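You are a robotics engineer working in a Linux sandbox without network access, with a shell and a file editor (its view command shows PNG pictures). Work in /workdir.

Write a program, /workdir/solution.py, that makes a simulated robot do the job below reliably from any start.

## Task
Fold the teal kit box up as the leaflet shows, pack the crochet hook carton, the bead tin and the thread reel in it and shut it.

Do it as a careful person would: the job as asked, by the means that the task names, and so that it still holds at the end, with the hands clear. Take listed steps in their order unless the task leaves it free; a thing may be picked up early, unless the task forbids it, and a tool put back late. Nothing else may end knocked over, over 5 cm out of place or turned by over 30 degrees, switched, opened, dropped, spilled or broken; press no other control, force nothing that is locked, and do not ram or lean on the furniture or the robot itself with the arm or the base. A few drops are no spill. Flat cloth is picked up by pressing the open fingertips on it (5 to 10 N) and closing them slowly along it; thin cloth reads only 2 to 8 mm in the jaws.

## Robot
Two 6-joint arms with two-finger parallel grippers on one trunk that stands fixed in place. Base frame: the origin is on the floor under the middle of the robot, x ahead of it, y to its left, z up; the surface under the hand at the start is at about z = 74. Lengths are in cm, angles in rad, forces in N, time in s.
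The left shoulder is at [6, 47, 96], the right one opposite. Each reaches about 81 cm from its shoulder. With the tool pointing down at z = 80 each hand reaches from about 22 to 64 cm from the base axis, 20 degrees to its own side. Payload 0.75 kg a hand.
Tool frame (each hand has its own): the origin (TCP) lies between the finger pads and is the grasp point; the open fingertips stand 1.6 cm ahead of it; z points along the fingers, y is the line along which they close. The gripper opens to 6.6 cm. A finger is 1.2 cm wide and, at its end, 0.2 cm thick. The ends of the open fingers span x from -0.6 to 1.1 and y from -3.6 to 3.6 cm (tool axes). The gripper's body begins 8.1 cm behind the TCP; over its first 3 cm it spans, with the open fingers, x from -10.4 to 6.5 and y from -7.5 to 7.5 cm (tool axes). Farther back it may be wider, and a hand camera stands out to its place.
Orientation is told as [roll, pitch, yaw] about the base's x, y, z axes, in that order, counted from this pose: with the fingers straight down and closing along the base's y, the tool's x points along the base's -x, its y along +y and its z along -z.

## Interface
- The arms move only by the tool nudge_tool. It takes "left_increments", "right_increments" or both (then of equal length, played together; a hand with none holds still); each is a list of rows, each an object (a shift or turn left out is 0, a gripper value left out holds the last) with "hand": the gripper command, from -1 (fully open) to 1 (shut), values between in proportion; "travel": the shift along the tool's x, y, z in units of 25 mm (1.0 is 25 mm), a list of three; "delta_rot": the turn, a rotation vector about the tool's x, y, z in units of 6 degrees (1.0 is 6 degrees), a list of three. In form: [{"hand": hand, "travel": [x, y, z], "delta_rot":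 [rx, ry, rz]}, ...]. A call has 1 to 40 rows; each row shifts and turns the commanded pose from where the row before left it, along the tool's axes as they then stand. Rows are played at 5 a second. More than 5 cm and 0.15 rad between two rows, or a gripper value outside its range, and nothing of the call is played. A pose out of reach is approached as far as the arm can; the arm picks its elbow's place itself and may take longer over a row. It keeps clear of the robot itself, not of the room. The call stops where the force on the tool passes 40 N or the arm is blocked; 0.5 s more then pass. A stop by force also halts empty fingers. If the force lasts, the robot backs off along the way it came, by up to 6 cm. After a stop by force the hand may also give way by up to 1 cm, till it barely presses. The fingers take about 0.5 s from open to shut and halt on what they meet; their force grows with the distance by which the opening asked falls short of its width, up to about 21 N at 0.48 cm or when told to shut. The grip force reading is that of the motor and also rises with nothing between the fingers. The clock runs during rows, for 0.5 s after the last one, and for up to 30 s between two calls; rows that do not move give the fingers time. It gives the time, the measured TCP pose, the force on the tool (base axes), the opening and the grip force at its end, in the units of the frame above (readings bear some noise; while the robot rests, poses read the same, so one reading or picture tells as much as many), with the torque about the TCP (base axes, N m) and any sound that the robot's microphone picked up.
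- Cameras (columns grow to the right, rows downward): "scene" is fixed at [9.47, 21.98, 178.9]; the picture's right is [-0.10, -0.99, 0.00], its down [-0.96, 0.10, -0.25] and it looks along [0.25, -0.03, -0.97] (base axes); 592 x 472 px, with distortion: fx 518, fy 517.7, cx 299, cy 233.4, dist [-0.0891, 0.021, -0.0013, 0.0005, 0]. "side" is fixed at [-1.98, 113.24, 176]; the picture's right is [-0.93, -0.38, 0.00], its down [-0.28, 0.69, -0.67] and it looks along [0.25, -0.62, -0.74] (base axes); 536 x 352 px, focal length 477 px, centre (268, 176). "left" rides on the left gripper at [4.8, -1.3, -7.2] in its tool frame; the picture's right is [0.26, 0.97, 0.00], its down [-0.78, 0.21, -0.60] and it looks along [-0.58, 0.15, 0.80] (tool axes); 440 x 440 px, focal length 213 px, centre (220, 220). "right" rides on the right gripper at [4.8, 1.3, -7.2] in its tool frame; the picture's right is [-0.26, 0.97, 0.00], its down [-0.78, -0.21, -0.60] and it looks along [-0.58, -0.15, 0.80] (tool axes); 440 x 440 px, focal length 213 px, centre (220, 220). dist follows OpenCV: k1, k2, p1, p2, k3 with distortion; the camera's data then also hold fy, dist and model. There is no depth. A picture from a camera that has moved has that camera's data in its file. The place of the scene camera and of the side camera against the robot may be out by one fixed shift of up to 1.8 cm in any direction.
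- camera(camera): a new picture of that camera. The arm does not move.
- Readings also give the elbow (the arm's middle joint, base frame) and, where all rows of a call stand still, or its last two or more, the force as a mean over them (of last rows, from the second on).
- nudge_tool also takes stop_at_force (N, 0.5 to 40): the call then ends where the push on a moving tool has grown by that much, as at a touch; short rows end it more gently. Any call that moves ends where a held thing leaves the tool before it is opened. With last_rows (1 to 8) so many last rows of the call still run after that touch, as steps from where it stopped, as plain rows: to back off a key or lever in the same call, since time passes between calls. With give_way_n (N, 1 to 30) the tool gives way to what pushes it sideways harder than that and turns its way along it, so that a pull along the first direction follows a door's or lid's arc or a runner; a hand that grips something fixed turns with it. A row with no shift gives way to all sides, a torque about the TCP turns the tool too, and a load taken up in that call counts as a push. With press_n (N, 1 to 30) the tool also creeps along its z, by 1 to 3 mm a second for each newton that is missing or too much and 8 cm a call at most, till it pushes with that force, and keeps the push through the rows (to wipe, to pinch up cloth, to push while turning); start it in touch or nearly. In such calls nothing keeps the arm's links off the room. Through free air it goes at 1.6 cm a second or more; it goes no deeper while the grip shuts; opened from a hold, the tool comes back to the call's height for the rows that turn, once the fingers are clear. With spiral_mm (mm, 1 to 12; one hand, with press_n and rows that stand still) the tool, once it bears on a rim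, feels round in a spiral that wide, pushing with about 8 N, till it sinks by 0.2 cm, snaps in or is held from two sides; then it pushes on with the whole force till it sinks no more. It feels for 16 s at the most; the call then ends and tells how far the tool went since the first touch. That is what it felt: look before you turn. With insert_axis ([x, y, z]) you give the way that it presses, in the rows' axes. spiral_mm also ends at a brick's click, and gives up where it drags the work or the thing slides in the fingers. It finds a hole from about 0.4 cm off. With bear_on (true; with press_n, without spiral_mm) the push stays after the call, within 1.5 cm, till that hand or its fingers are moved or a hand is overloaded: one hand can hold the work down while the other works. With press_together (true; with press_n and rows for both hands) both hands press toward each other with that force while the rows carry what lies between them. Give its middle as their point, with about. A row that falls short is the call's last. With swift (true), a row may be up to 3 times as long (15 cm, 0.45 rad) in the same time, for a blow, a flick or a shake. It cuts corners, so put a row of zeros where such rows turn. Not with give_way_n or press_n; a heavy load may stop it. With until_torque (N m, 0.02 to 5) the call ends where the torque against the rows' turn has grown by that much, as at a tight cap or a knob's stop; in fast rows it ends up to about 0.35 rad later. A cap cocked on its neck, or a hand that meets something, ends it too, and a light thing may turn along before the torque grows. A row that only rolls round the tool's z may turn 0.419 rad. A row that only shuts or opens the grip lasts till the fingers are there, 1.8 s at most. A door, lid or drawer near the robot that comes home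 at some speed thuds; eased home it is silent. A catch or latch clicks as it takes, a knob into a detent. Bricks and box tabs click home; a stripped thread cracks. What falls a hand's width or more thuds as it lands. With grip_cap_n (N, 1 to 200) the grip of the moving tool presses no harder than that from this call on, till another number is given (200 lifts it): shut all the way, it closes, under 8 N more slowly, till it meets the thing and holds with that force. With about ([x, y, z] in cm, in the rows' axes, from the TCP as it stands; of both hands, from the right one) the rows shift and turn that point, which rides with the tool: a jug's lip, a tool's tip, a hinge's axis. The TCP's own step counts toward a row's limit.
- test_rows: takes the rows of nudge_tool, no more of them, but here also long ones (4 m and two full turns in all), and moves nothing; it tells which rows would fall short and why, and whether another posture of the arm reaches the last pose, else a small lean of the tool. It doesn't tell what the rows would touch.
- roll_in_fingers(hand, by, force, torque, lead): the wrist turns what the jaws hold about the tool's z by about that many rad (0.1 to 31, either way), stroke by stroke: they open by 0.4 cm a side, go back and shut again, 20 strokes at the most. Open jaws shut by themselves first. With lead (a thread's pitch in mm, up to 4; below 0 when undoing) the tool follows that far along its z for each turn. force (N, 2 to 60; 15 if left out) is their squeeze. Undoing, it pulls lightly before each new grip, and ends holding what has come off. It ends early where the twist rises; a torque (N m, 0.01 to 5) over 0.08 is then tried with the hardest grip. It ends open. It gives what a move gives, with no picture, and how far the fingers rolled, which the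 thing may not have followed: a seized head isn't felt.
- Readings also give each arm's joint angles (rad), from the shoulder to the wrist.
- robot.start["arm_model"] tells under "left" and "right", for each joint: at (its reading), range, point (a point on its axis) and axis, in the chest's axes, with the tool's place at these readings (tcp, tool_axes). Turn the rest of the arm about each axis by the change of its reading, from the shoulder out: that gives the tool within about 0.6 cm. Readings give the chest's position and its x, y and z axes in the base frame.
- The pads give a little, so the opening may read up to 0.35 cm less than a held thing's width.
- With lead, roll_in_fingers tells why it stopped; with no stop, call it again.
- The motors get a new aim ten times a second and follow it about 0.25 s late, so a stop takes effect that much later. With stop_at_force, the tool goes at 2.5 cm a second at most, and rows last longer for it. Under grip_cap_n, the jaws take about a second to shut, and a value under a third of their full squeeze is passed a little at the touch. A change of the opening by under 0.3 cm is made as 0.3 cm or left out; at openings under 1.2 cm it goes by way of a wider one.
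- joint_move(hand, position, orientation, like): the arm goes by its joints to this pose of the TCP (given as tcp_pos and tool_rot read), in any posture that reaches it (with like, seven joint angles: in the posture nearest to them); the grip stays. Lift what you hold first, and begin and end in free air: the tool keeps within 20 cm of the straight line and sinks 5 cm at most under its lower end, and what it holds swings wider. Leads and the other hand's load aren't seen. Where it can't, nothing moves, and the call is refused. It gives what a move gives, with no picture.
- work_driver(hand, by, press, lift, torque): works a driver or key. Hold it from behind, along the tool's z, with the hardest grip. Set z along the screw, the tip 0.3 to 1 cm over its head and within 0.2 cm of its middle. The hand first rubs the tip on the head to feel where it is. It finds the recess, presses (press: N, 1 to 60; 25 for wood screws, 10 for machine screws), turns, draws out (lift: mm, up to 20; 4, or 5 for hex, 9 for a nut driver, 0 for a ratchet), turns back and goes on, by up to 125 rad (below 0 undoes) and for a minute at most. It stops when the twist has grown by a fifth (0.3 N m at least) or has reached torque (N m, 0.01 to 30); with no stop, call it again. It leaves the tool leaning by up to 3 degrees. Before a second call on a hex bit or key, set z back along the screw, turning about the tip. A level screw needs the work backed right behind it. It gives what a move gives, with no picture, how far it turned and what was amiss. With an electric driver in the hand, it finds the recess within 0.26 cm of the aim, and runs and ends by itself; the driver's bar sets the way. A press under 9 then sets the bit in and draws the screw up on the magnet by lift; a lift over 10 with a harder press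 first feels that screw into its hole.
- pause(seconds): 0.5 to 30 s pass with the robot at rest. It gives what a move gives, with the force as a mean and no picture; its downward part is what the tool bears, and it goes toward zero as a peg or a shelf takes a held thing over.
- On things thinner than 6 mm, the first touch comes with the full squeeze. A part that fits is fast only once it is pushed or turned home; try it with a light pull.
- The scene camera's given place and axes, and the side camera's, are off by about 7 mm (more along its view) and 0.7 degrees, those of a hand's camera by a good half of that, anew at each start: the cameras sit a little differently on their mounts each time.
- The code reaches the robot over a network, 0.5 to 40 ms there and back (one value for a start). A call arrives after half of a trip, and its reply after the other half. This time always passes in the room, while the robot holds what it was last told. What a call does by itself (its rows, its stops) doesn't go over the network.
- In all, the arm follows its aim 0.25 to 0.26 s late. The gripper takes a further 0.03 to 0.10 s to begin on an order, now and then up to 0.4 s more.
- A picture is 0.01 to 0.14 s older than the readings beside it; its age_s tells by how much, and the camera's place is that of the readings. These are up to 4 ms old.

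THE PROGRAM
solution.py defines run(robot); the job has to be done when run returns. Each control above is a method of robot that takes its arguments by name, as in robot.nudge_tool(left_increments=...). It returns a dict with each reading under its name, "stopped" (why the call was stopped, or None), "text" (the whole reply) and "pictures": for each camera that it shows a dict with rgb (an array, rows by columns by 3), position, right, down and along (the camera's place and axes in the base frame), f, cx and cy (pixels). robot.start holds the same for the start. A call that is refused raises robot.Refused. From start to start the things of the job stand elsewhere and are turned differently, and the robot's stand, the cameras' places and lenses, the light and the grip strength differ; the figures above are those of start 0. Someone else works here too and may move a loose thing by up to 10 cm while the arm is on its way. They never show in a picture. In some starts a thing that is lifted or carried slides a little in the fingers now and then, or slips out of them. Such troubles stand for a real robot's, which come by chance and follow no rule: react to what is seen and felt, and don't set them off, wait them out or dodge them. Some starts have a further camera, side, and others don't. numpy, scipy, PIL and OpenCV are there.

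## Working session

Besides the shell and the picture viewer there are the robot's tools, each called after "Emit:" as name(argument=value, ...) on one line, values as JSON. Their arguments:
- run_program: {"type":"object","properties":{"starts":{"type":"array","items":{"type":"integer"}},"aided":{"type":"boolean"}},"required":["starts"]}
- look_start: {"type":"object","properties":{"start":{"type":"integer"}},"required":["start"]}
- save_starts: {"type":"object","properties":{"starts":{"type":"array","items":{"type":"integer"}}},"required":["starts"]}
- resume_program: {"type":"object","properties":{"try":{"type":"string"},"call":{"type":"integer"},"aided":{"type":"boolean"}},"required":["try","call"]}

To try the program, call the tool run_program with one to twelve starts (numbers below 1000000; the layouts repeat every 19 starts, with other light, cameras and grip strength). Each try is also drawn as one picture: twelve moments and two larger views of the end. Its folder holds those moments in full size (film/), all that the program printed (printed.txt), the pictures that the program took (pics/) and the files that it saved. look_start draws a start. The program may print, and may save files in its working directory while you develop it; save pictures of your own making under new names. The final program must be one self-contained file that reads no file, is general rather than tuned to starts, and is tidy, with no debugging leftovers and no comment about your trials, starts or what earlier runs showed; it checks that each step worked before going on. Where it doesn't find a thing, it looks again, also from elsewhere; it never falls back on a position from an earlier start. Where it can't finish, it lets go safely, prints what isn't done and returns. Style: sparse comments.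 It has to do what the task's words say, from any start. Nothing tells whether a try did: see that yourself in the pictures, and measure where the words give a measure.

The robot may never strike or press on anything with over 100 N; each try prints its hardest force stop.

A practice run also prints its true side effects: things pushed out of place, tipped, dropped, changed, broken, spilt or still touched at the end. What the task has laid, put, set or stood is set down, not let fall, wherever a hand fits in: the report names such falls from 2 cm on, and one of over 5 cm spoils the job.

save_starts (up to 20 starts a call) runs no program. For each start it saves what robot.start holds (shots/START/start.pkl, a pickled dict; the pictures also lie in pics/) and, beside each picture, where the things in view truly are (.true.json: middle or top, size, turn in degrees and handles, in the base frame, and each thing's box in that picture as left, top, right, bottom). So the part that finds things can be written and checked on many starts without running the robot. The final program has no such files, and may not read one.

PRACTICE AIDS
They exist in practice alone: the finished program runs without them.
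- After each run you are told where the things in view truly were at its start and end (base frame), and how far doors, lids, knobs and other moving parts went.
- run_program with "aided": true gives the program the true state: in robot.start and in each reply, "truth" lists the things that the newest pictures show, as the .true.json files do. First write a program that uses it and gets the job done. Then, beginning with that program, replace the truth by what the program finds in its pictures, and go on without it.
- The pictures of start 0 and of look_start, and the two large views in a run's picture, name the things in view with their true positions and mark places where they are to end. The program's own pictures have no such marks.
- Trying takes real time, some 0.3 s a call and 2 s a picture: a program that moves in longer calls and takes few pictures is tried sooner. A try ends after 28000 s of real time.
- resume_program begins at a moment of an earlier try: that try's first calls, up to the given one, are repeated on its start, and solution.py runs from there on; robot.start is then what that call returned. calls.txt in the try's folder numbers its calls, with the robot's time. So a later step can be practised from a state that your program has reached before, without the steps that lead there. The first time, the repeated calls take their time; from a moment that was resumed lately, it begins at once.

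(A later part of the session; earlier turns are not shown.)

Emit:
run_program(starts=[76,78,83,84,85,86,87,88], aided=true)

```text
start 76: the program ran to its end; ended at 1218 s after 719 calls; force stops 4, the hardest at 44 N; side effects: none; picture: runs/068_start76/film.png
truly, at the start (base frame, cm): teal kit box middle [35.4, 33.7, 74.1], turned 17.0 degrees; crochet hook carton middle [38.2, -11.5, 74.8], turned -20.0 degrees; teal kit box inside top [35.3, 33.8, 74.2], turned 17.0 degrees; bead tin middle [29.8, -0.2, 74.9], turned -77.0 degrees; thread reel middle [52.9, 10.4, 74.9], turned -125.0 degrees; teal kit box right side middle [46.2, 37.1, 74.1], turned to -0.0 degrees (shut 90.0, open 0.0); teal kit box right front ear middle [49.4, 26.4, 74.1], turned to -0.0 degrees (shut 90.0, open 0.0); teal kit box front wall middle [38.7, 23.0, 74.1], turned to -0.0 degrees (shut 90.0, open 0.0); teal kit box wall top middle [39.6, 20.2, 74.1], turned to -0.0 degrees (shut 90.0, open 0.0); kit box leaflet middle [64.5, 41.1, 87.3], turned -90.0 degrees; teal kit box inner wall middle [40.4, 17.5, 74.1], turned to -0.0 degrees (shut 90.0, open 0.0); teal kit box right back ear middle [42.8, 47.7, 74.1], turned to 0.0 degrees (shut 90.0, open 0.0); teal kit box back wall middle [32.0, 44.4, 74.1], turned to -0.0 degrees (shut 90.0, open 0.0); teal kit box left side middle [24.6, 30.3, 74.1], turned to -0.0 degrees (shut 90.0, open 0.0); teal kit box left front ear middle [27.9, 19.7, 74.1], turned to -0.0 degrees (shut 90.0, open 0.0); teal kit box left back ear middle [21.3, 40.9, 74.1], turned to 0.0 degrees (shut 90.0, open 0.0)
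truly, at the end (base frame, cm): teal kit box middle [39.1, 0.3, 74.1], turned -2.0 degrees; crochet hook carton middle [38.5, 3.0, 75.0], turned -3.0 degrees; teal kit box inside top [39.1, 0.4, 74.2], turned -2.0 degrees; bead tin middle [35.4, -2.1, 75.1], turned -94.0 degrees; thread reel middle [42.6, -2.7, 75.1], turned 165.0 degrees; small bead cup middle [44.0, -58.5, 75.3], turned -90.0 degrees; cone seat middle [40.0, -68.0, 75.1], turned -90.0 degrees; lime thread cone middle [49.0, -67.0, 79.9], turned -90.0 degrees; kit box leaflet middle [65.4, 41.2, 87.3], turned -90.0 degrees; cone seat middle [40.0, -77.0, 75.1], turned -90.0 degrees; teal kit box left back ear middle [33.6, 8.7, 76.8], turned to 89.5 degrees (shut 90.0, open 0.0); violet thread cone middle [49.0, -77.0, 79.9], turned -90.0 degrees; teal kit box back wall middle [39.3, 8.8, 76.8], turned to 87.9 degrees (shut 90.0, open 0.0); teal kit box wall top middle [38.8, -8.0, 79.5], turned to 95.2 degrees (shut 90.0, open 0.0); teal kit box left front ear middle [33.1, -7.8, 76.8], turned to 89.6 degrees (shut 90.0, open 0.0); teal kit box front wall middle [38.8, -8.2, 76.8], turned to 89.5 degrees (shut 90.0, open 0.0)
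truly, parts that move: teal kit box right side turns from 90 (shut) to 0 (open) degrees: -0 at the start, -0 to 145.9 on the way, 89.8 at the end; teal kit box right front ear turns from 90 (shut) to 0 (open) degrees: -0 at the start, -18.1 to 158.2 on the way, 89.6 at the end; teal kit box front wall turns from 90 (shut) to 0 (open) degrees: -0 at the start, -0.2 to 90.6 on the way, 89.5 at the end; teal kit box wall top turns from 90 (shut) to 0 (open) degrees: -0 at the start, -0.4 to 96.2 on the way, 95.2 at the end; teal kit box inner wall turns from 90 (shut) to 0 (open) degrees: -0 at the start, -0.1 to 125.5 on the way, 84 at the end; teal kit box right back ear turns from 90 (shut) to 0 (open) degrees: 0 at the start, -18 to 90.1 on the way, 89.5 at the end; teal kit box back wall turns from 90 (shut) to 0 (open) degrees: -0 at the start, -11.7 to 90.5 on the way, 87.9 at the end; teal kit box left side turns from 90 (shut) to 0 (open) degrees: -0 at the start, -0 to 148.6 on the way, 89.8 at the end
0@0 1@37 2@92 3@253 4@293 5@296 6@327 7@363 8@379 9@522 10@569 11@594 12@686 calls 719 890s
57 DROP; 59 carry: the tin did not stay in the grip; 622 DROP; 624 carry: the reel did not stay in the grip
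fw=90 t=95 iw=84 bw=88 l=94 fl=86 ns=90 nw=95 nfe=90 nbe=90 fs=90 fw=92 ffe=90 fbe=90 box [39.1, 0.3, 74.1] -2.0 t0

start 78: the program ran to its end; ended at 2409 s after 1249 calls; force stops 1, the hardest at 40 N; side effects: none; picture: runs/068_start78/film.png
truly, at the start (base frame, cm): teal kit box middle [46.5, 6.9, 74.1], turned -5.0 degrees; crochet hook carton middle [48.7, -27.4, 74.8], turned 29.0 degrees; teal kit box inside top [46.5, 7.0, 74.2], turned -5.0 degrees; bead tin middle [43.2, -17.1, 74.9], turned -57.0 degrees; thread reel middle [59.7, -13.8, 74.9], turned -64.0 degrees; teal kit box left side middle [35.2, 7.9, 74.1], turned to -0.0 degrees (shut 90.0, open 0.0); teal kit box left back ear middle [36.2, 18.9, 74.1], turned to 0.0 degrees (shut 90.0, open 0.0); teal kit box left front ear middle [34.3, -3.2, 74.1], turned to -0.0 degrees (shut 90.0, open 0.0); teal kit box back wall middle [47.5, 18.0, 74.1], turned to -0.0 degrees (shut 90.0, open 0.0); teal kit box front wall middle [45.6, -4.2, 74.1], turned to -0.0 degrees (shut 90.0, open 0.0); teal kit box inner wall middle [45.1, -10.0, 74.1], turned to -0.0 degrees (shut 90.0, open 0.0); teal kit box wall top middle [45.3, -7.2, 74.1], turned to -0.0 degrees (shut 90.0, open 0.0); teal kit box left lid wing middle [38.1, 30.0, 74.1], turned to 0.0 degrees (shut 90.0, open 0.0); teal kit box lid middle [48.4, 28.8, 74.1], turned to 0.0 degrees (shut 90.0, open 0.0); teal kit box right side middle [57.8, 5.9, 74.1], turned to -0.0 degrees (shut 90.0, open 0.0); teal kit box right back ear middle [58.7, 17.0, 74.1], turned to 0.0 degrees (shut 90.0, open 0.0)
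truly, at the end (base frame, cm): teal kit box middle [39.6, -1.2, 74.1], turned -2.0 degrees; crochet hook carton middle [52.1, -24.4, 74.8], turned 89.0 degrees; teal kit box inside top [39.6, -1.1, 74.2], turned -2.0 degrees; bead tin middle [35.8, -3.5, 75.1], turned -61.0 degrees; thread reel middle [54.4, -17.2, 76.0], turned -75.0 degrees; teal kit box lid flap middle [40.5, 27.4, 83.2], turned to 77.1 degrees (shut 90.0, open 0.0); teal kit box left lid wing middle [32.1, 20.0, 80.3], turned to 91.5 degrees (shut 90.0, open 0.0); teal kit box lid middle [40.3, 20.1, 78.2], turned to 5.2 degrees (shut 90.0, open 0.0); teal kit box right lid wing middle [48.5, 19.4, 80.3], turned to 91.7 degrees (shut 90.0, open 0.0); teal kit box wall top middle [39.3, -9.5, 79.5], turned to 94.8 degrees (shut 90.0, open 0.0); teal kit box left front ear middle [33.6, -9.3, 76.8], turned to 89.6 degrees (shut 90.0, open 0.0); teal kit box front wall middle [39.3, -9.7, 76.8], turned to 89.5 degrees (shut 90.0, open 0.0); teal kit box inner wall middle [39.3, -9.2, 76.8], turned to 84.4 degrees (shut 90.0, open 0.0); teal kit box back wall middle [39.9, 9.8, 74.8], turned to 14.5 degrees (shut 90.0, open 0.0); teal kit box left back ear middle [34.1, 7.2, 76.8], turned to 89.7 degrees (shut 90.0, open 0.0); teal kit box right front ear middle [44.9, -9.7, 76.8], turned to 89.6 degrees (shut 90.0, open 0.0)
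truly, parts that move: teal kit box left side turns from 90 (shut) to 0 (open) degrees: -0 at the start, -0 to 155.9 on the way, 89.9 at the end; teal kit box left back ear turns from 90 (shut) to 0 (open) degrees: 0 at the start, -52.7 to 90.9 on the way, 89.7 at the end; teal kit box left front ear turns from 90 (shut) to 0 (open) degrees: -0 at the start, -52.7 to 159.4 on the way, 89.6 at the end; teal kit box back wall turns from 90 (shut) to 0 (open) degrees: -0 at the start, -10.8 to 14.5 on the way, 14.5 at the end; teal kit box front wall turns from 90 (shut) to 0 (open) degrees: -0 at the start, -0.2 to 90.6 on the way, 89.5 at the end; teal kit box inner wall turns from 90 (shut) to 0 (open) degrees: -0 at the start, -0.1 to 140.9 on the way, 84.4 at the end; teal kit box wall top turns from 90 (shut) to 0 (open) degrees: -0 at the start, -0.1 to 96.3 on the way, 94.8 at the end; teal kit box left lid wing turns from 90 (shut) to 0 (open) degrees: 0 at the start, 0 to 154.4 on the way, 91.5 at the end
Stopped, as the things are not all in the box. Not done: pack the things, shut the lid.
0@0 1@36 2@80 3@233 4@288 5@291 6@330 7@368 8@384 9@525 10@570 11@595 calls 1249 1443s
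56 DROP; 58 carry: the tin did not stay in the grip; 608 carry: the tin did not stay in the grip; 627 carry: the tin did not stay in the grip; 658 DROP; 660 carry: the reel did not stay in the grip; 682 carry: the reel cannot be seen from close by; 704 carry: the reel cannot be seen from close by; 728 carry: the reel cannot be seen from close by; 750 carry: the reel cannot be seen from close by; 772 carry: the reel cannot be seen from close by; 795 carry: the reel cannot be seen from close by; 8
fw=90 t=95 iw=84 bw=14 l=5 fl=77 ns=90 nw=92 nfe=90 nbe=90 fs=90 fw=92 ffe=90 fbe=90 box [39.6, -1.2, 74.1] -2.0 t0

start 83: the program ran to its end; ended at 1035 s after 590 calls; force stops 0; side effects: none; picture: runs/068_start83/film.png
truly, at the start (base frame, cm): teal kit box middle [45.0, 18.6, 74.1], turned 3.0 degrees; crochet hook carton middle [50.2, -17.2, 74.8], turned 13.0 degrees; teal kit box inside top [45.0, 18.7, 74.2], turned 3.0 degrees; bead tin middle [37.2, -10.7, 74.9], turned -88.0 degrees; thread reel middle [50.9, -6.4, 74.9], turned -121.0 degrees; teal kit box left side middle [33.7, 17.9, 74.1], turned to -0.0 degrees (shut 90.0, open 0.0); teal kit box left back ear middle [33.0, 29.0, 74.1], turned to 0.0 degrees (shut 90.0, open 0.0); teal kit box back wall middle [44.3, 29.7, 74.1], turned to -0.0 degrees (shut 90.0, open 0.0); cone seat middle [50.0, -78.0, 75.1], turned -90.0 degrees; teal kit box left front ear middle [34.4, 6.7, 74.1], turned to -0.0 degrees (shut 90.0, open 0.0); small bead cup middle [54.0, -68.5, 75.3], turned -90.0 degrees; teal kit box front wall middle [45.6, 7.4, 74.1], turned to -0.0 degrees (shut 90.0, open 0.0); lime thread cone middle [59.0, -77.0, 79.9], turned -90.0 degrees; teal kit box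 wall top middle [45.8, 4.5, 74.1], turned to -0.0 degrees (shut 90.0, open 0.0); teal kit box left lid wing middle [33.2, 40.2, 74.1], turned to 0.0 degrees (shut 90.0, open 0.0); teal kit box right side middle [56.3, 19.2, 74.1], turned to -0.0 degrees (shut 90.0, open 0.0)
truly, at the end (base frame, cm): teal kit box middle [39.2, -0.8, 74.1], turned -1.0 degrees; crochet hook carton middle [39.2, 2.3, 75.0], turned -2.0 degrees; teal kit box inside top [39.2, -0.6, 74.2], turned -1.0 degrees; bead tin middle [35.1, -2.9, 75.1], turned -91.0 degrees; thread reel middle [43.2, -3.2, 75.1], turned -149.0 degrees; teal kit box wall top middle [39.0, -9.0, 79.5], turned to 94.8 degrees (shut 90.0, open 0.0); small bead cup middle [54.0, -68.5, 75.3], turned -90.0 degrees; teal kit box left front ear middle [33.3, -8.9, 76.8], turned to 89.6 degrees (shut 90.0, open 0.0); teal kit box front wall middle [39.0, -9.2, 76.8], turned to 89.5 degrees (shut 90.0, open 0.0); teal kit box left back ear middle [33.6, 7.6, 76.8], turned to 89.5 degrees (shut 90.0, open 0.0); teal kit box inner wall middle [39.0, -8.7, 76.8], turned to 84.4 degrees (shut 90.0, open 0.0); teal kit box lid flap middle [39.0, -8.4, 77.1], turned to 87.3 degrees (shut 90.0, open 0.0); teal kit box back wall middle [39.3, 7.8, 76.8], turned to 87.8 degrees (shut 90.0, open 0.0); teal kit box right front ear middle [44.7, -9.1, 76.8], turned to 89.6 degrees (shut 90.0, open 0.0)
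truly, parts that move: teal kit box left side turns from 90 (shut) to 0 (open) degrees: -0 at the start, -0 to 150.4 on the way, 89.7 at the end; teal kit box left back ear turns from 90 (shut) to 0 (open) degrees: 0 at the start, -28.2 to 91.1 on the way, 89.5 at the end; teal kit box back wall turns from 90 (shut) to 0 (open) degrees: -0 at the start, -8.6 to 90.5 on the way, 87.8 at the end; teal kit box left front ear turns from 90 (shut) to 0 (open) degrees: -0 at the start, -28.3 to 162 on the way, 89.6 at the end; teal kit box front wall turns from 90 (shut) to 0 (open) degrees: -0 at the start, -0.2 to 90.6 on the way, 89.5 at the end; teal kit box wall top turns from 90 (shut) to 0 (open) degrees: -0 at the start, -1.5 to 96.2 on the way, 94.8 at the end; teal kit box left lid wing turns from 90 (shut) to 0 (open) degrees: 0 at the start, 0 to 159.1 on the way, 93.7 at the end; teal kit box right side turns from 90 (shut) to 0 (open) degrees: -0 at the start, -0 to 150.4 on the way, 89.7 at the end
0@0 1@36 2@80 3@181 4@222 5@225 6@256 7@293 8@309 9@439 10@470 11@495 12@557 calls 590 745s
56 DROP; 58 carry: the tin did not stay in the grip; 510 DROP; 512 carry: the tin did not stay in the grip
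fw=90 t=95 iw=84 bw=88 l=93 fl=87 ns=90 nw=94 nfe=90 nbe=90 fs=90 fw=92 ffe=90 fbe=90 box [39.2, -0.8, 74.1] -1.0 t0

start 84: the program ran to its end; ended at 1067 s after 618 calls; force stops 1, the hardest at 40 N; side effects: none; picture: runs/068_start84/film.png
truly, at the start (base frame, cm): teal kit box middle [44.6, 20.3, 74.1], turned 4.0 degrees; crochet hook carton middle [44.6, -14.8, 74.8], turned -8.0 degrees; teal kit box inside top [44.6, 20.4, 74.2], turned 4.0 degrees; bead tin middle [28.6, -8.7, 74.9], turned -98.0 degrees; thread reel middle [32.6, -1.0, 74.9], turned -67.0 degrees; teal kit box left side middle [33.3, 19.5, 74.1], turned to -0.0 degrees (shut 90.0, open 0.0); teal kit box left back ear middle [32.5, 30.5, 74.1], turned to 0.0 degrees (shut 90.0, open 0.0); teal kit box back wall middle [43.7, 31.5, 74.1], turned to -0.0 degrees (shut 90.0, open 0.0); teal kit box left front ear middle [34.2, 8.3, 74.1], turned to -0.0 degrees (shut 90.0, open 0.0); teal kit box front wall middle [45.5, 9.2, 74.1], turned to -0.0 degrees (shut 90.0, open 0.0); teal kit box left lid wing middle [32.5, 41.8, 74.1], turned to 0.0 degrees (shut 90.0, open 0.0); teal kit box lid middle [42.9, 42.2, 74.1], turned to 0.0 degrees (shut 90.0, open 0.0); teal kit box right side middle [55.9, 21.2, 74.1], turned to -0.0 degrees (shut 90.0, open 0.0); teal kit box right back ear middle [55.0, 32.3, 74.1], turned to 0.0 degrees (shut 90.0, open 0.0); teal kit box wall top middle [45.7, 6.3, 74.1], turned to -0.0 degrees (shut 90.0, open 0.0); teal kit box inner wall middle [45.9, 3.4, 74.1], turned to -0.0 degrees (shut 90.0, open 0.0)
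truly, at the end (base frame, cm): teal kit box middle [38.3, -0.3, 74.1], turned 0.0 degrees; crochet hook carton middle [38.3, 3.2, 75.0], turned 1.0 degrees; teal kit box inside top [38.3, -0.2, 74.2], turned 0.0 degrees; bead tin middle [34.3, -2.3, 75.1], turned -177.0 degrees; thread reel middle [42.1, -2.4, 75.1], turned 157.0 degrees; small bead cup middle [44.0, -68.5, 75.3], turned -90.0 degrees; teal kit box left back ear middle [32.6, 8.0, 76.8], turned to 89.5 degrees (shut 90.0, open 0.0); cone seat middle [40.0, -78.0, 75.1], turned -90.0 degrees; teal kit box wall top middle [38.3, -8.5, 79.5], turned to 94.8 degrees (shut 90.0, open 0.0); teal kit box left front ear middle [32.6, -8.5, 76.8], turned to 89.6 degrees (shut 90.0, open 0.0); lime thread cone middle [49.0, -77.0, 79.9], turned -90.0 degrees; teal kit box back wall middle [38.3, 8.3, 76.8], turned to 87.8 degrees (shut 90.0, open 0.0); teal kit box front wall middle [38.3, -8.8, 76.8], turned to 89.5 degrees (shut 90.0, open 0.0); teal kit box inner wall middle [38.3, -8.2, 76.8], turned to 84.4 degrees (shut 90.0, open 0.0); teal kit box lid flap middle [38.3, -7.9, 77.0], turned to 87.0 degrees (shut 90.0, open 0.0); teal kit box right back ear middle [44.1, 7.9, 76.8], turned to 89.5 degrees (shut 90.0, open 0.0)
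truly, parts that move: teal kit box left side turns from 90 (shut) to 0 (open) degrees: -0 at the start, -0 to 150.2 on the way, 89.7 at the end; teal kit box left back ear turns from 90 (shut) to 0 (open) degrees: 0 at the start, -27.7 to 90 on the way, 89.5 at the end; teal kit box back wall turns from 90 (shut) to 0 (open) degrees: -0 at the start, -11.1 to 90.5 on the way, 87.8 at the end; teal kit box left front ear turns from 90 (shut) to 0 (open) degrees: -0 at the start, -27.7 to 161.8 on the way, 89.6 at the end; teal kit box front wall turns from 90 (shut) to 0 (open) degrees: -0 at the start, -0.2 to 90.6 on the way, 89.5 at the end; teal kit box left lid wing turns from 90 (shut) to 0 (open) degrees: 0 at the start, 0 to 155.6 on the way, 91.7 at the end; teal kit box lid turns from 90 (shut) to 0 (open) degrees: 0 at the start, -0.2 to 94.3 on the way, 92.9 at the end; teal kit box right side turns from 90 (shut) to 0 (open) degrees: -0 at the start, -0 to 156.8 on the way, 89.7 at the end
0@0 1@35 2@79 3@183 4@218 5@221 6@253 7@290 8@306 9@442 10@497 11@523 12@585 calls 618 753s
55 DROP; 57 carry: the tin did not stay in the grip; 538 DROP; 540 carry: the tin did not stay in the grip
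fw=90 t=95 iw=84 bw=88 l=93 fl=87 ns=90 nw=92 nfe=90 nbe=90 fs=90 fw=90 ffe=90 fbe=90 box [38.3, -0.3, 74.1] 0.0 t0

start 85: the program ran to its end; ended at 1080 s after 621 calls; force stops 2, the hardest at 40 N; side effects: none; picture: runs/068_start85/film.png
truly, at the start (base frame, cm): teal kit box middle [43.2, 23.7, 74.1], turned 25.0 degrees; crochet hook carton middle [39.1, -11.5, 74.8], turned -7.0 degrees; teal kit box inside top [43.1, 23.9, 74.2], turned 25.0 degrees; bead tin middle [39.0, -1.9, 74.9], turned -103.0 degrees; thread reel middle [53.9, -0.1, 74.9], turned -122.0 degrees; teal kit box back wall middle [38.5, 33.9, 74.1], turned to -0.0 degrees (shut 90.0, open 0.0); teal kit box left front ear middle [37.6, 8.9, 74.1], turned to -0.0 degrees (shut 90.0, open 0.0); teal kit box left back ear middle [28.3, 29.1, 74.1], turned to 0.0 degrees (shut 90.0, open 0.0); teal kit box left side middle [32.9, 19.0, 74.1], turned to -0.0 degrees (shut 90.0, open 0.0); teal kit box lid middle [33.9, 43.7, 74.1], turned to 0.0 degrees (shut 90.0, open 0.0); teal kit box right back ear middle [48.7, 38.5, 74.1], turned to 0.0 degrees (shut 90.0, open 0.0); teal kit box inner wall middle [50.3, 8.3, 74.1], turned to -0.0 degrees (shut 90.0, open 0.0); teal kit box left lid wing middle [24.4, 39.7, 74.1], turned to 0.0 degrees (shut 90.0, open 0.0); teal kit box right side middle [53.4, 28.5, 74.1], turned to -0.0 degrees (shut 90.0, open 0.0); teal kit box wall top middle [49.1, 10.9, 74.1], turned to -0.0 degrees (shut 90.0, open 0.0); teal kit box front wall middle [47.8, 13.6, 74.1], turned to -0.0 degrees (shut 90.0, open 0.0)
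truly, at the end (base frame, cm): teal kit box middle [39.5, -0.4, 74.1], turned -1.0 degrees; crochet hook carton middle [39.6, 2.9, 75.0], turned -1.0 degrees; teal kit box inside top [39.5, -0.2, 74.2], turned -1.0 degrees; bead tin middle [35.9, -2.5, 75.1], turned -126.0 degrees; thread reel middle [43.4, -2.4, 75.1], turned 132.0 degrees; cone seat middle [45.0, -73.0, 75.1], turned -90.0 degrees; lime thread cone middle [54.0, -72.0, 79.9], turned -90.0 degrees; teal kit box wall top middle [39.4, -8.6, 79.5], turned to 94.9 degrees (shut 90.0, open 0.0); teal kit box left front ear middle [33.7, -8.5, 76.8], turned to 89.6 degrees (shut 90.0, open 0.0); teal kit box left back ear middle [33.9, 8.0, 76.8], turned to 89.5 degrees (shut 90.0, open 0.0); teal kit box front wall middle [39.4, -8.8, 76.8], turned to 89.5 degrees (shut 90.0, open 0.0); teal kit box inner wall middle [39.4, -8.3, 76.8], turned to 84.3 degrees (shut 90.0, open 0.0); teal kit box back wall middle [39.6, 8.2, 76.8], turned to 87.8 degrees (shut 90.0, open 0.0); teal kit box lid flap middle [39.4, -8.0, 77.0], turned to 87.0 degrees (shut 90.0, open 0.0); teal kit box right front ear middle [45.1, -8.7, 76.8], turned to 89.6 degrees (shut 90.0, open 0.0)
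truly, parts that move: teal kit box back wall turns from 90 (shut) to 0 (open) degrees: -0 at the start, -10.2 to 90.5 on the way, 87.8 at the end; teal kit box left front ear turns from 90 (shut) to 0 (open) degrees: -0 at the start, -22.2 to 162 on the way, 89.6 at the end; teal kit box left back ear turns from 90 (shut) to 0 (open) degrees: 0 at the start, -22.1 to 90.9 on the way, 89.5 at the end; teal kit box left side turns from 90 (shut) to 0 (open) degrees: -0 at the start, -0 to 147.2 on the way, 89.8 at the end; teal kit box lid turns from 90 (shut) to 0 (open) degrees: 0 at the start, -0.2 to 94.4 on the way, 92.9 at the end; teal kit box right back ear turns from 90 (shut) to 0 (open) degrees: 0 at the start, -32.1 to 91.7 on the way, 89.5 at the end; teal kit box inner wall turns from 90 (shut) to 0 (open) degrees: -0 at the start, -0.1 to 134.2 on the way, 84.3 at the end; teal kit box left lid wing turns from 90 (shut) to 0 (open) degrees: 0 at the start, 0 to 155.8 on the way, 91.4 at the end
0@0 1@36 2@91 3@210 4@251 5@254 6@285 7@323 8@339 9@457 10@499 11@524 12@588 calls 621 751s
47 DROP; 49 carry: the carton did not stay in the grip; 565 DROP; 567 carry: the carton did not stay in the grip
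fw=90 t=95 iw=84 bw=88 l=93 fl=87 ns=90 nw=91 nfe=90 nbe=90 fs=90 fw=91 ffe=90 fbe=90 box [39.5, -0.4, 74.1] -1.0 t0

start 86: the program ran to its end; ended at 1101 s after 656 calls; force stops 3, the hardest at 43 N; side effects: none; picture: runs/068_start86/film.png
truly, at the start (base frame, cm): teal kit box middle [47.3, 21.6, 74.1], turned 9.0 degrees; crochet hook carton middle [46.5, -18.3, 74.8], turned -16.0 degrees; teal kit box inside top [47.3, 21.7, 74.2], turned 9.0 degrees; bead tin middle [31.2, -8.3, 74.9], turned -99.0 degrees; thread reel middle [49.9, -4.6, 74.9], turned -127.0 degrees; teal kit box left side middle [36.1, 19.8, 74.1], turned to -0.0 degrees (shut 90.0, open 0.0); teal kit box left front ear middle [37.9, 8.8, 74.1], turned to -0.0 degrees (shut 90.0, open 0.0); teal kit box left back ear middle [34.4, 30.8, 74.1], turned to 0.0 degrees (shut 90.0, open 0.0); teal kit box front wall middle [49.1, 10.6, 74.1], turned to -0.0 degrees (shut 90.0, open 0.0); teal kit box back wall middle [45.5, 32.6, 74.1], turned to -0.0 degrees (shut 90.0, open 0.0); teal kit box wall top middle [49.5, 7.7, 74.1], turned to -0.0 degrees (shut 90.0, open 0.0); teal kit box inner wall middle [50.0, 4.8, 74.1], turned to -0.0 degrees (shut 90.0, open 0.0); teal kit box right side middle [58.5, 23.4, 74.1], turned to -0.0 degrees (shut 90.0, open 0.0); teal kit box right front ear middle [60.2, 12.4, 74.1], turned to -0.0 degrees (shut 90.0, open 0.0); teal kit box left lid wing middle [33.5, 42.0, 74.1], turned to 0.0 degrees (shut 90.0, open 0.0); teal kit box right back ear middle [56.7, 34.4, 74.1], turned to 0.0 degrees (shut 90.0, open 0.0)
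truly, at the end (base frame, cm): teal kit box middle [38.6, -0.2, 74.1], turned 0.0 degrees; crochet hook carton middle [38.6, 2.8, 75.0], turned 0.0 degrees; teal kit box inside top [38.6, -0.1, 74.2], turned 0.0 degrees; bead tin middle [35.2, -2.6, 75.1], turned -146.0 degrees; thread reel middle [42.6, -2.7, 75.1], turned -173.0 degrees; small bead cup middle [44.0, -68.5, 75.3], turned -90.0 degrees; teal kit box wall top middle [38.6, -8.5, 79.5], turned to 94.8 degrees (shut 90.0, open 0.0); cone seat middle [40.0, -78.0, 75.1], turned -90.0 degrees; teal kit box left front ear middle [32.9, -8.5, 76.8], turned to 89.6 degrees (shut 90.0, open 0.0); teal kit box left back ear middle [32.9, 8.0, 76.8], turned to 89.5 degrees (shut 90.0, open 0.0); teal kit box front wall middle [38.6, -8.7, 76.8], turned to 89.5 degrees (shut 90.0, open 0.0); teal kit box back wall middle [38.6, 8.3, 76.8], turned to 87.8 degrees (shut 90.0, open 0.0); teal kit box inner wall middle [38.6, -8.2, 76.8], turned to 84.4 degrees (shut 90.0, open 0.0); teal kit box lid flap middle [38.6, -7.8, 76.8], turned to 86.5 degrees (shut 90.0, open 0.0); teal kit box right front ear middle [44.3, -8.5, 76.8], turned to 89.6 degrees (shut 90.0, open 0.0)
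truly, parts that move: teal kit box left side turns from 90 (shut) to 0 (open) degrees: -0 at the start, -0 to 155 on the way, 89.8 at the end; teal kit box left front ear turns from 90 (shut) to 0 (open) degrees: -0 at the start, -49.4 to 158.5 on the way, 89.6 at the end; teal kit box left back ear turns from 90 (shut) to 0 (open) degrees: 0 at the start, -49.4 to 90.5 on the way, 89.5 at the end; teal kit box front wall turns from 90 (shut) to 0 (open) degrees: -0 at the start, -0.2 to 90.6 on the way, 89.5 at the end; teal kit box back wall turns from 90 (shut) to 0 (open) degrees: -0 at the start, -12.3 to 90.5 on the way, 87.8 at the end; teal kit box wall top turns from 90 (shut) to 0 (open) degrees: -0 at the start, -0.1 to 96.3 on the way, 94.8 at the end; teal kit box inner wall turns from 90 (shut) to 0 (open) degrees: -0 at the start, -0.1 to 140.9 on the way, 84.4 at the end; teal kit box right side turns from 90 (shut) to 0 (open) degrees: -0 at the start, -0 to 153.8 on the way, 89.9 at the end
0@0 1@34 2@78 3@202 4@260 5@263 6@295 7@331 8@347 9@489 10@536 11@561 12@623 calls 656 816s
45 DROP; 47 carry: the carton did not stay in the grip; 589 DROP; 591 carry: the reel did not stay in the grip
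fw=90 t=95 iw=84 bw=88 l=93 fl=86 ns=90 nw=92 nfe=90 nbe=90 fs=90 fw=94 ffe=90 fbe=90 box [38.6, -0.2, 74.1] 0.0 t0

start 87: the program ran to its end; ended at 1075 s after 622 calls; force stops 6, the hardest at 40 N; side effects: none; picture: runs/068_start87/film.png
truly, at the start (base frame, cm): teal kit box middle [47.6, 15.3, 74.1], turned 19.0 degrees; crochet hook carton middle [45.4, -16.0, 74.8], turned -11.0 degrees; teal kit box inside top [47.5, 15.4, 74.2], turned 19.0 degrees; bead tin middle [24.9, -7.3, 74.9], turned -88.0 degrees; thread reel middle [39.7, -7.4, 74.9], turned -57.0 degrees; teal kit box left side middle [36.9, 11.6, 74.1], turned to -0.0 degrees (shut 90.0, open 0.0); teal kit box left back ear middle [33.3, 22.1, 74.1], turned to 0.0 degrees (shut 90.0, open 0.0); teal kit box left front ear middle [40.6, 1.1, 74.1], turned to -0.0 degrees (shut 90.0, open 0.0); teal kit box back wall middle [43.9, 25.9, 74.1], turned to -0.0 degrees (shut 90.0, open 0.0); teal kit box left lid wing middle [30.4, 33.0, 74.1], turned to 0.0 degrees (shut 90.0, open 0.0); teal kit box inner wall middle [53.2, -0.7, 74.1], turned to -0.0 degrees (shut 90.0, open 0.0); teal kit box wall top middle [52.2, 2.0, 74.1], turned to -0.0 degrees (shut 90.0, open 0.0); teal kit box lid middle [40.4, 36.1, 74.1], turned to 0.0 degrees (shut 90.0, open 0.0); teal kit box front wall middle [51.2, 4.8, 74.1], turned to -0.0 degrees (shut 90.0, open 0.0); teal kit box right side middle [58.3, 19.0, 74.1], turned to -0.0 degrees (shut 90.0, open 0.0); teal kit box right back ear middle [54.6, 29.5, 74.1], turned to 0.0 degrees (shut 90.0, open 0.0)
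truly, at the end (base frame, cm): teal kit box middle [38.7, -0.7, 74.1], turned -1.0 degrees; crochet hook carton middle [38.6, 2.8, 75.0], turned -1.0 degrees; teal kit box inside top [38.7, -0.6, 74.2], turned -1.0 degrees; bead tin middle [34.9, -2.9, 75.1], turned -40.0 degrees; thread reel middle [42.1, -3.2, 75.1], turned 150.0 degrees; small bead cup middle [44.0, -68.5, 75.3], turned -90.0 degrees; cone seat middle [40.0, -78.0, 75.1], turned -90.0 degrees; teal kit box wall top middle [38.5, -9.0, 79.5], turned to 94.9 degrees (shut 90.0, open 0.0); teal kit box left front ear middle [32.8, -8.8, 76.8], turned to 89.6 degrees (shut 90.0, open 0.0); teal kit box front wall middle [38.5, -9.2, 76.8], turned to 89.5 degrees (shut 90.0, open 0.0); teal kit box left back ear middle [33.2, 7.7, 76.8], turned to 89.5 degrees (shut 90.0, open 0.0); teal kit box inner wall middle [38.5, -8.7, 76.8], turned to 84.3 degrees (shut 90.0, open 0.0); teal kit box back wall middle [38.9, 7.9, 76.8], turned to 87.9 degrees (shut 90.0, open 0.0); teal kit box lid flap middle [38.5, -8.3, 76.6], turned to 85.6 degrees (shut 90.0, open 0.0); teal kit box right front ear middle [44.2, -9.1, 76.8], turned to 89.6 degrees (shut 90.0, open 0.0)
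truly, parts that move: teal kit box left side turns from 90 (shut) to 0 (open) degrees: -0 at the start, -0 to 153.6 on the way, 89.7 at the end; teal kit box left back ear turns from 90 (shut) to 0 (open) degrees: 0 at the start, -42.6 to 91.1 on the way, 89.5 at the end; teal kit box left front ear turns from 90 (shut) to 0 (open) degrees: -0 at the start, -42.7 to 160.5 on the way, 89.6 at the end; teal kit box back wall turns from 90 (shut) to 0 (open) degrees: -0 at the start, -14.6 to 90.5 on the way, 87.9 at the end; teal kit box left lid wing turns from 90 (shut) to 0 (open) degrees: 0 at the start, 0 to 156 on the way, 91.2 at the end; teal kit box inner wall turns from 90 (shut) to 0 (open) degrees: -0 at the start, -0.2 to 140.8 on the way, 84.3 at the end; teal kit box wall top turns from 90 (shut) to 0 (open) degrees: -0 at the start, -0.2 to 96.5 on the way, 94.9 at the end; teal kit box lid turns from 90 (shut) to 0 (open) degrees: 0 at the start, -0.3 to 94.3 on the way, 94.3 at the end
0@0 1@36 2@89 3@199 4@233 5@236 6@268 7@305 8@321 9@452 10@502 11@527 12@589 calls 622 745s
56 DROP; 58 carry: the tin did not stay in the grip; 555 DROP; 557 carry: the reel did not stay in the grip
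fw=90 t=95 iw=84 bw=88 l=94 fl=86 ns=90 nw=91 nfe=90 nbe=90 fs=90 fw=91 ffe=90 fbe=90 box [38.7, -0.7, 74.1] -1.0 t0

start 88: the program ran to its end; ended at 1094 s after 642 calls; force stops 2, the hardest at 40 N; side effects: none; picture: runs/068_start88/film.png
truly, at the start (base frame, cm): teal kit box middle [40.7, 21.7, 74.1], turned -30.0 degrees; crochet hook carton middle [37.8, -15.2, 74.8], turned 5.0 degrees; teal kit box inside top [40.8, 21.9, 74.2], turned -30.0 degrees; bead tin middle [33.2, -7.0, 74.9], turned -76.0 degrees; thread reel middle [40.3, -6.9, 74.9], turned -70.0 degrees; teal kit box left side middle [30.9, 27.3, 74.1], turned to -0.0 degrees (shut 90.0, open 0.0); teal kit box inner wall middle [32.4, 6.9, 74.1], turned to -0.0 degrees (shut 90.0, open 0.0); teal kit box back wall middle [46.2, 31.5, 74.1], turned to -0.0 degrees (shut 90.0, open 0.0); teal kit box wall top middle [33.8, 9.5, 74.1], turned to -0.0 degrees (shut 90.0, open 0.0); teal kit box front wall middle [35.2, 12.0, 74.1], turned to -0.0 degrees (shut 90.0, open 0.0); teal kit box left back ear middle [36.4, 37.0, 74.1], turned to 0.0 degrees (shut 90.0, open 0.0); teal kit box right front ear middle [45.1, 6.5, 74.1], turned to -0.0 degrees (shut 90.0, open 0.0); teal kit box left front ear middle [25.4, 17.6, 74.1], turned to -0.0 degrees (shut 90.0, open 0.0); teal kit box right side middle [50.6, 16.2, 74.1], turned to -0.0 degrees (shut 90.0, open 0.0); teal kit box right back ear middle [56.0, 25.9, 74.1], turned to 0.0 degrees (shut 90.0, open 0.0); teal kit box lid middle [51.6, 40.9, 74.1], turned to 0.0 degrees (shut 90.0, open 0.0)
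truly, at the end (base frame, cm): teal kit box middle [39.0, -0.4, 74.1], turned -1.0 degrees; crochet hook carton middle [38.7, 2.7, 75.0], turned 0.0 degrees; teal kit box inside top [39.0, -0.3, 74.2], turned -1.0 degrees; bead tin middle [35.1, -2.7, 75.1], turned -98.0 degrees; thread reel middle [42.7, -2.7, 75.1], turned -73.0 degrees; small bead cup middle [49.0, -68.5, 75.3], turned -90.0 degrees; teal kit box wall top middle [38.9, -8.7, 79.5], turned to 94.8 degrees (shut 90.0, open 0.0); teal kit box left front ear middle [33.2, -8.6, 76.8], turned to 89.6 degrees (shut 90.0, open 0.0); teal kit box front wall middle [38.9, -8.9, 76.8], turned to 89.5 degrees (shut 90.0, open 0.0); teal kit box inner wall middle [38.9, -8.4, 76.8], turned to 84.4 degrees (shut 90.0, open 0.0); teal kit box left back ear middle [33.3, 7.9, 76.8], turned to 89.5 degrees (shut 90.0, open 0.0); teal kit box lid flap middle [38.9, -8.0, 76.6], turned to 85.8 degrees (shut 90.0, open 0.0); cone seat middle [45.0, -78.0, 75.1], turned -90.0 degrees; teal kit box back wall middle [39.1, 8.1, 76.8], turned to 87.9 degrees (shut 90.0, open 0.0); teal kit box right front ear middle [44.5, -8.7, 76.8], turned to 89.6 degrees (shut 90.0, open 0.0); lime thread cone middle [54.0, -77.0, 79.9], turned -90.0 degrees
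truly, parts that move: teal kit box left side turns from 90 (shut) to 0 (open) degrees: -0 at the start, -0 to 152 on the way, 89.9 at the end; teal kit box inner wall turns from 90 (shut) to 0 (open) degrees: -0 at the start, -0.1 to 141.9 on the way, 84.4 at the end; teal kit box back wall turns from 90 (shut) to 0 (open) degrees: -0 at the start, -14.4 to 90.5 on the way, 87.9 at the end; teal kit box wall top turns from 90 (shut) to 0 (open) degrees: -0 at the start, -0.2 to 96.7 on the way, 94.8 at the end; teal kit box front wall turns from 90 (shut) to 0 (open) degrees: -0 at the start, -0.2 to 90.6 on the way, 89.5 at the end; teal kit box left back ear turns from 90 (shut) to 0 (open) degrees: 0 at the start, -36.1 to 91.9 on the way, 89.5 at the end; teal kit box right front ear turns from 90 (shut) to 0 (open) degrees: -0 at the start, -64.3 to 159.7 on the way, 89.6 at the end; teal kit box left front ear turns from 90 (shut) to 0 (open) degrees: -0 at the start, -36.2 to 160.2 on the way, 89.6 at the end
0@0 1@35 2@79 3@203 4@243 5@246 6@278 7@314 8@330 9@472 10@507 11@532 12@609 calls 642 783s
46 DROP; 48 carry: the carton did not stay in the grip; 557 carry: the reel did not stay in the grip; 586 DROP; 588 carry: the carton did not stay in the grip
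fw=90 t=95 iw=84 bw=88 l=94 fl=86 ns=90 nw=91 nfe=90 nbe=90 fs=90 fw=92 ffe=90 fbe=90 box [39.0, -0.4, 74.1] -1.0 t0
```

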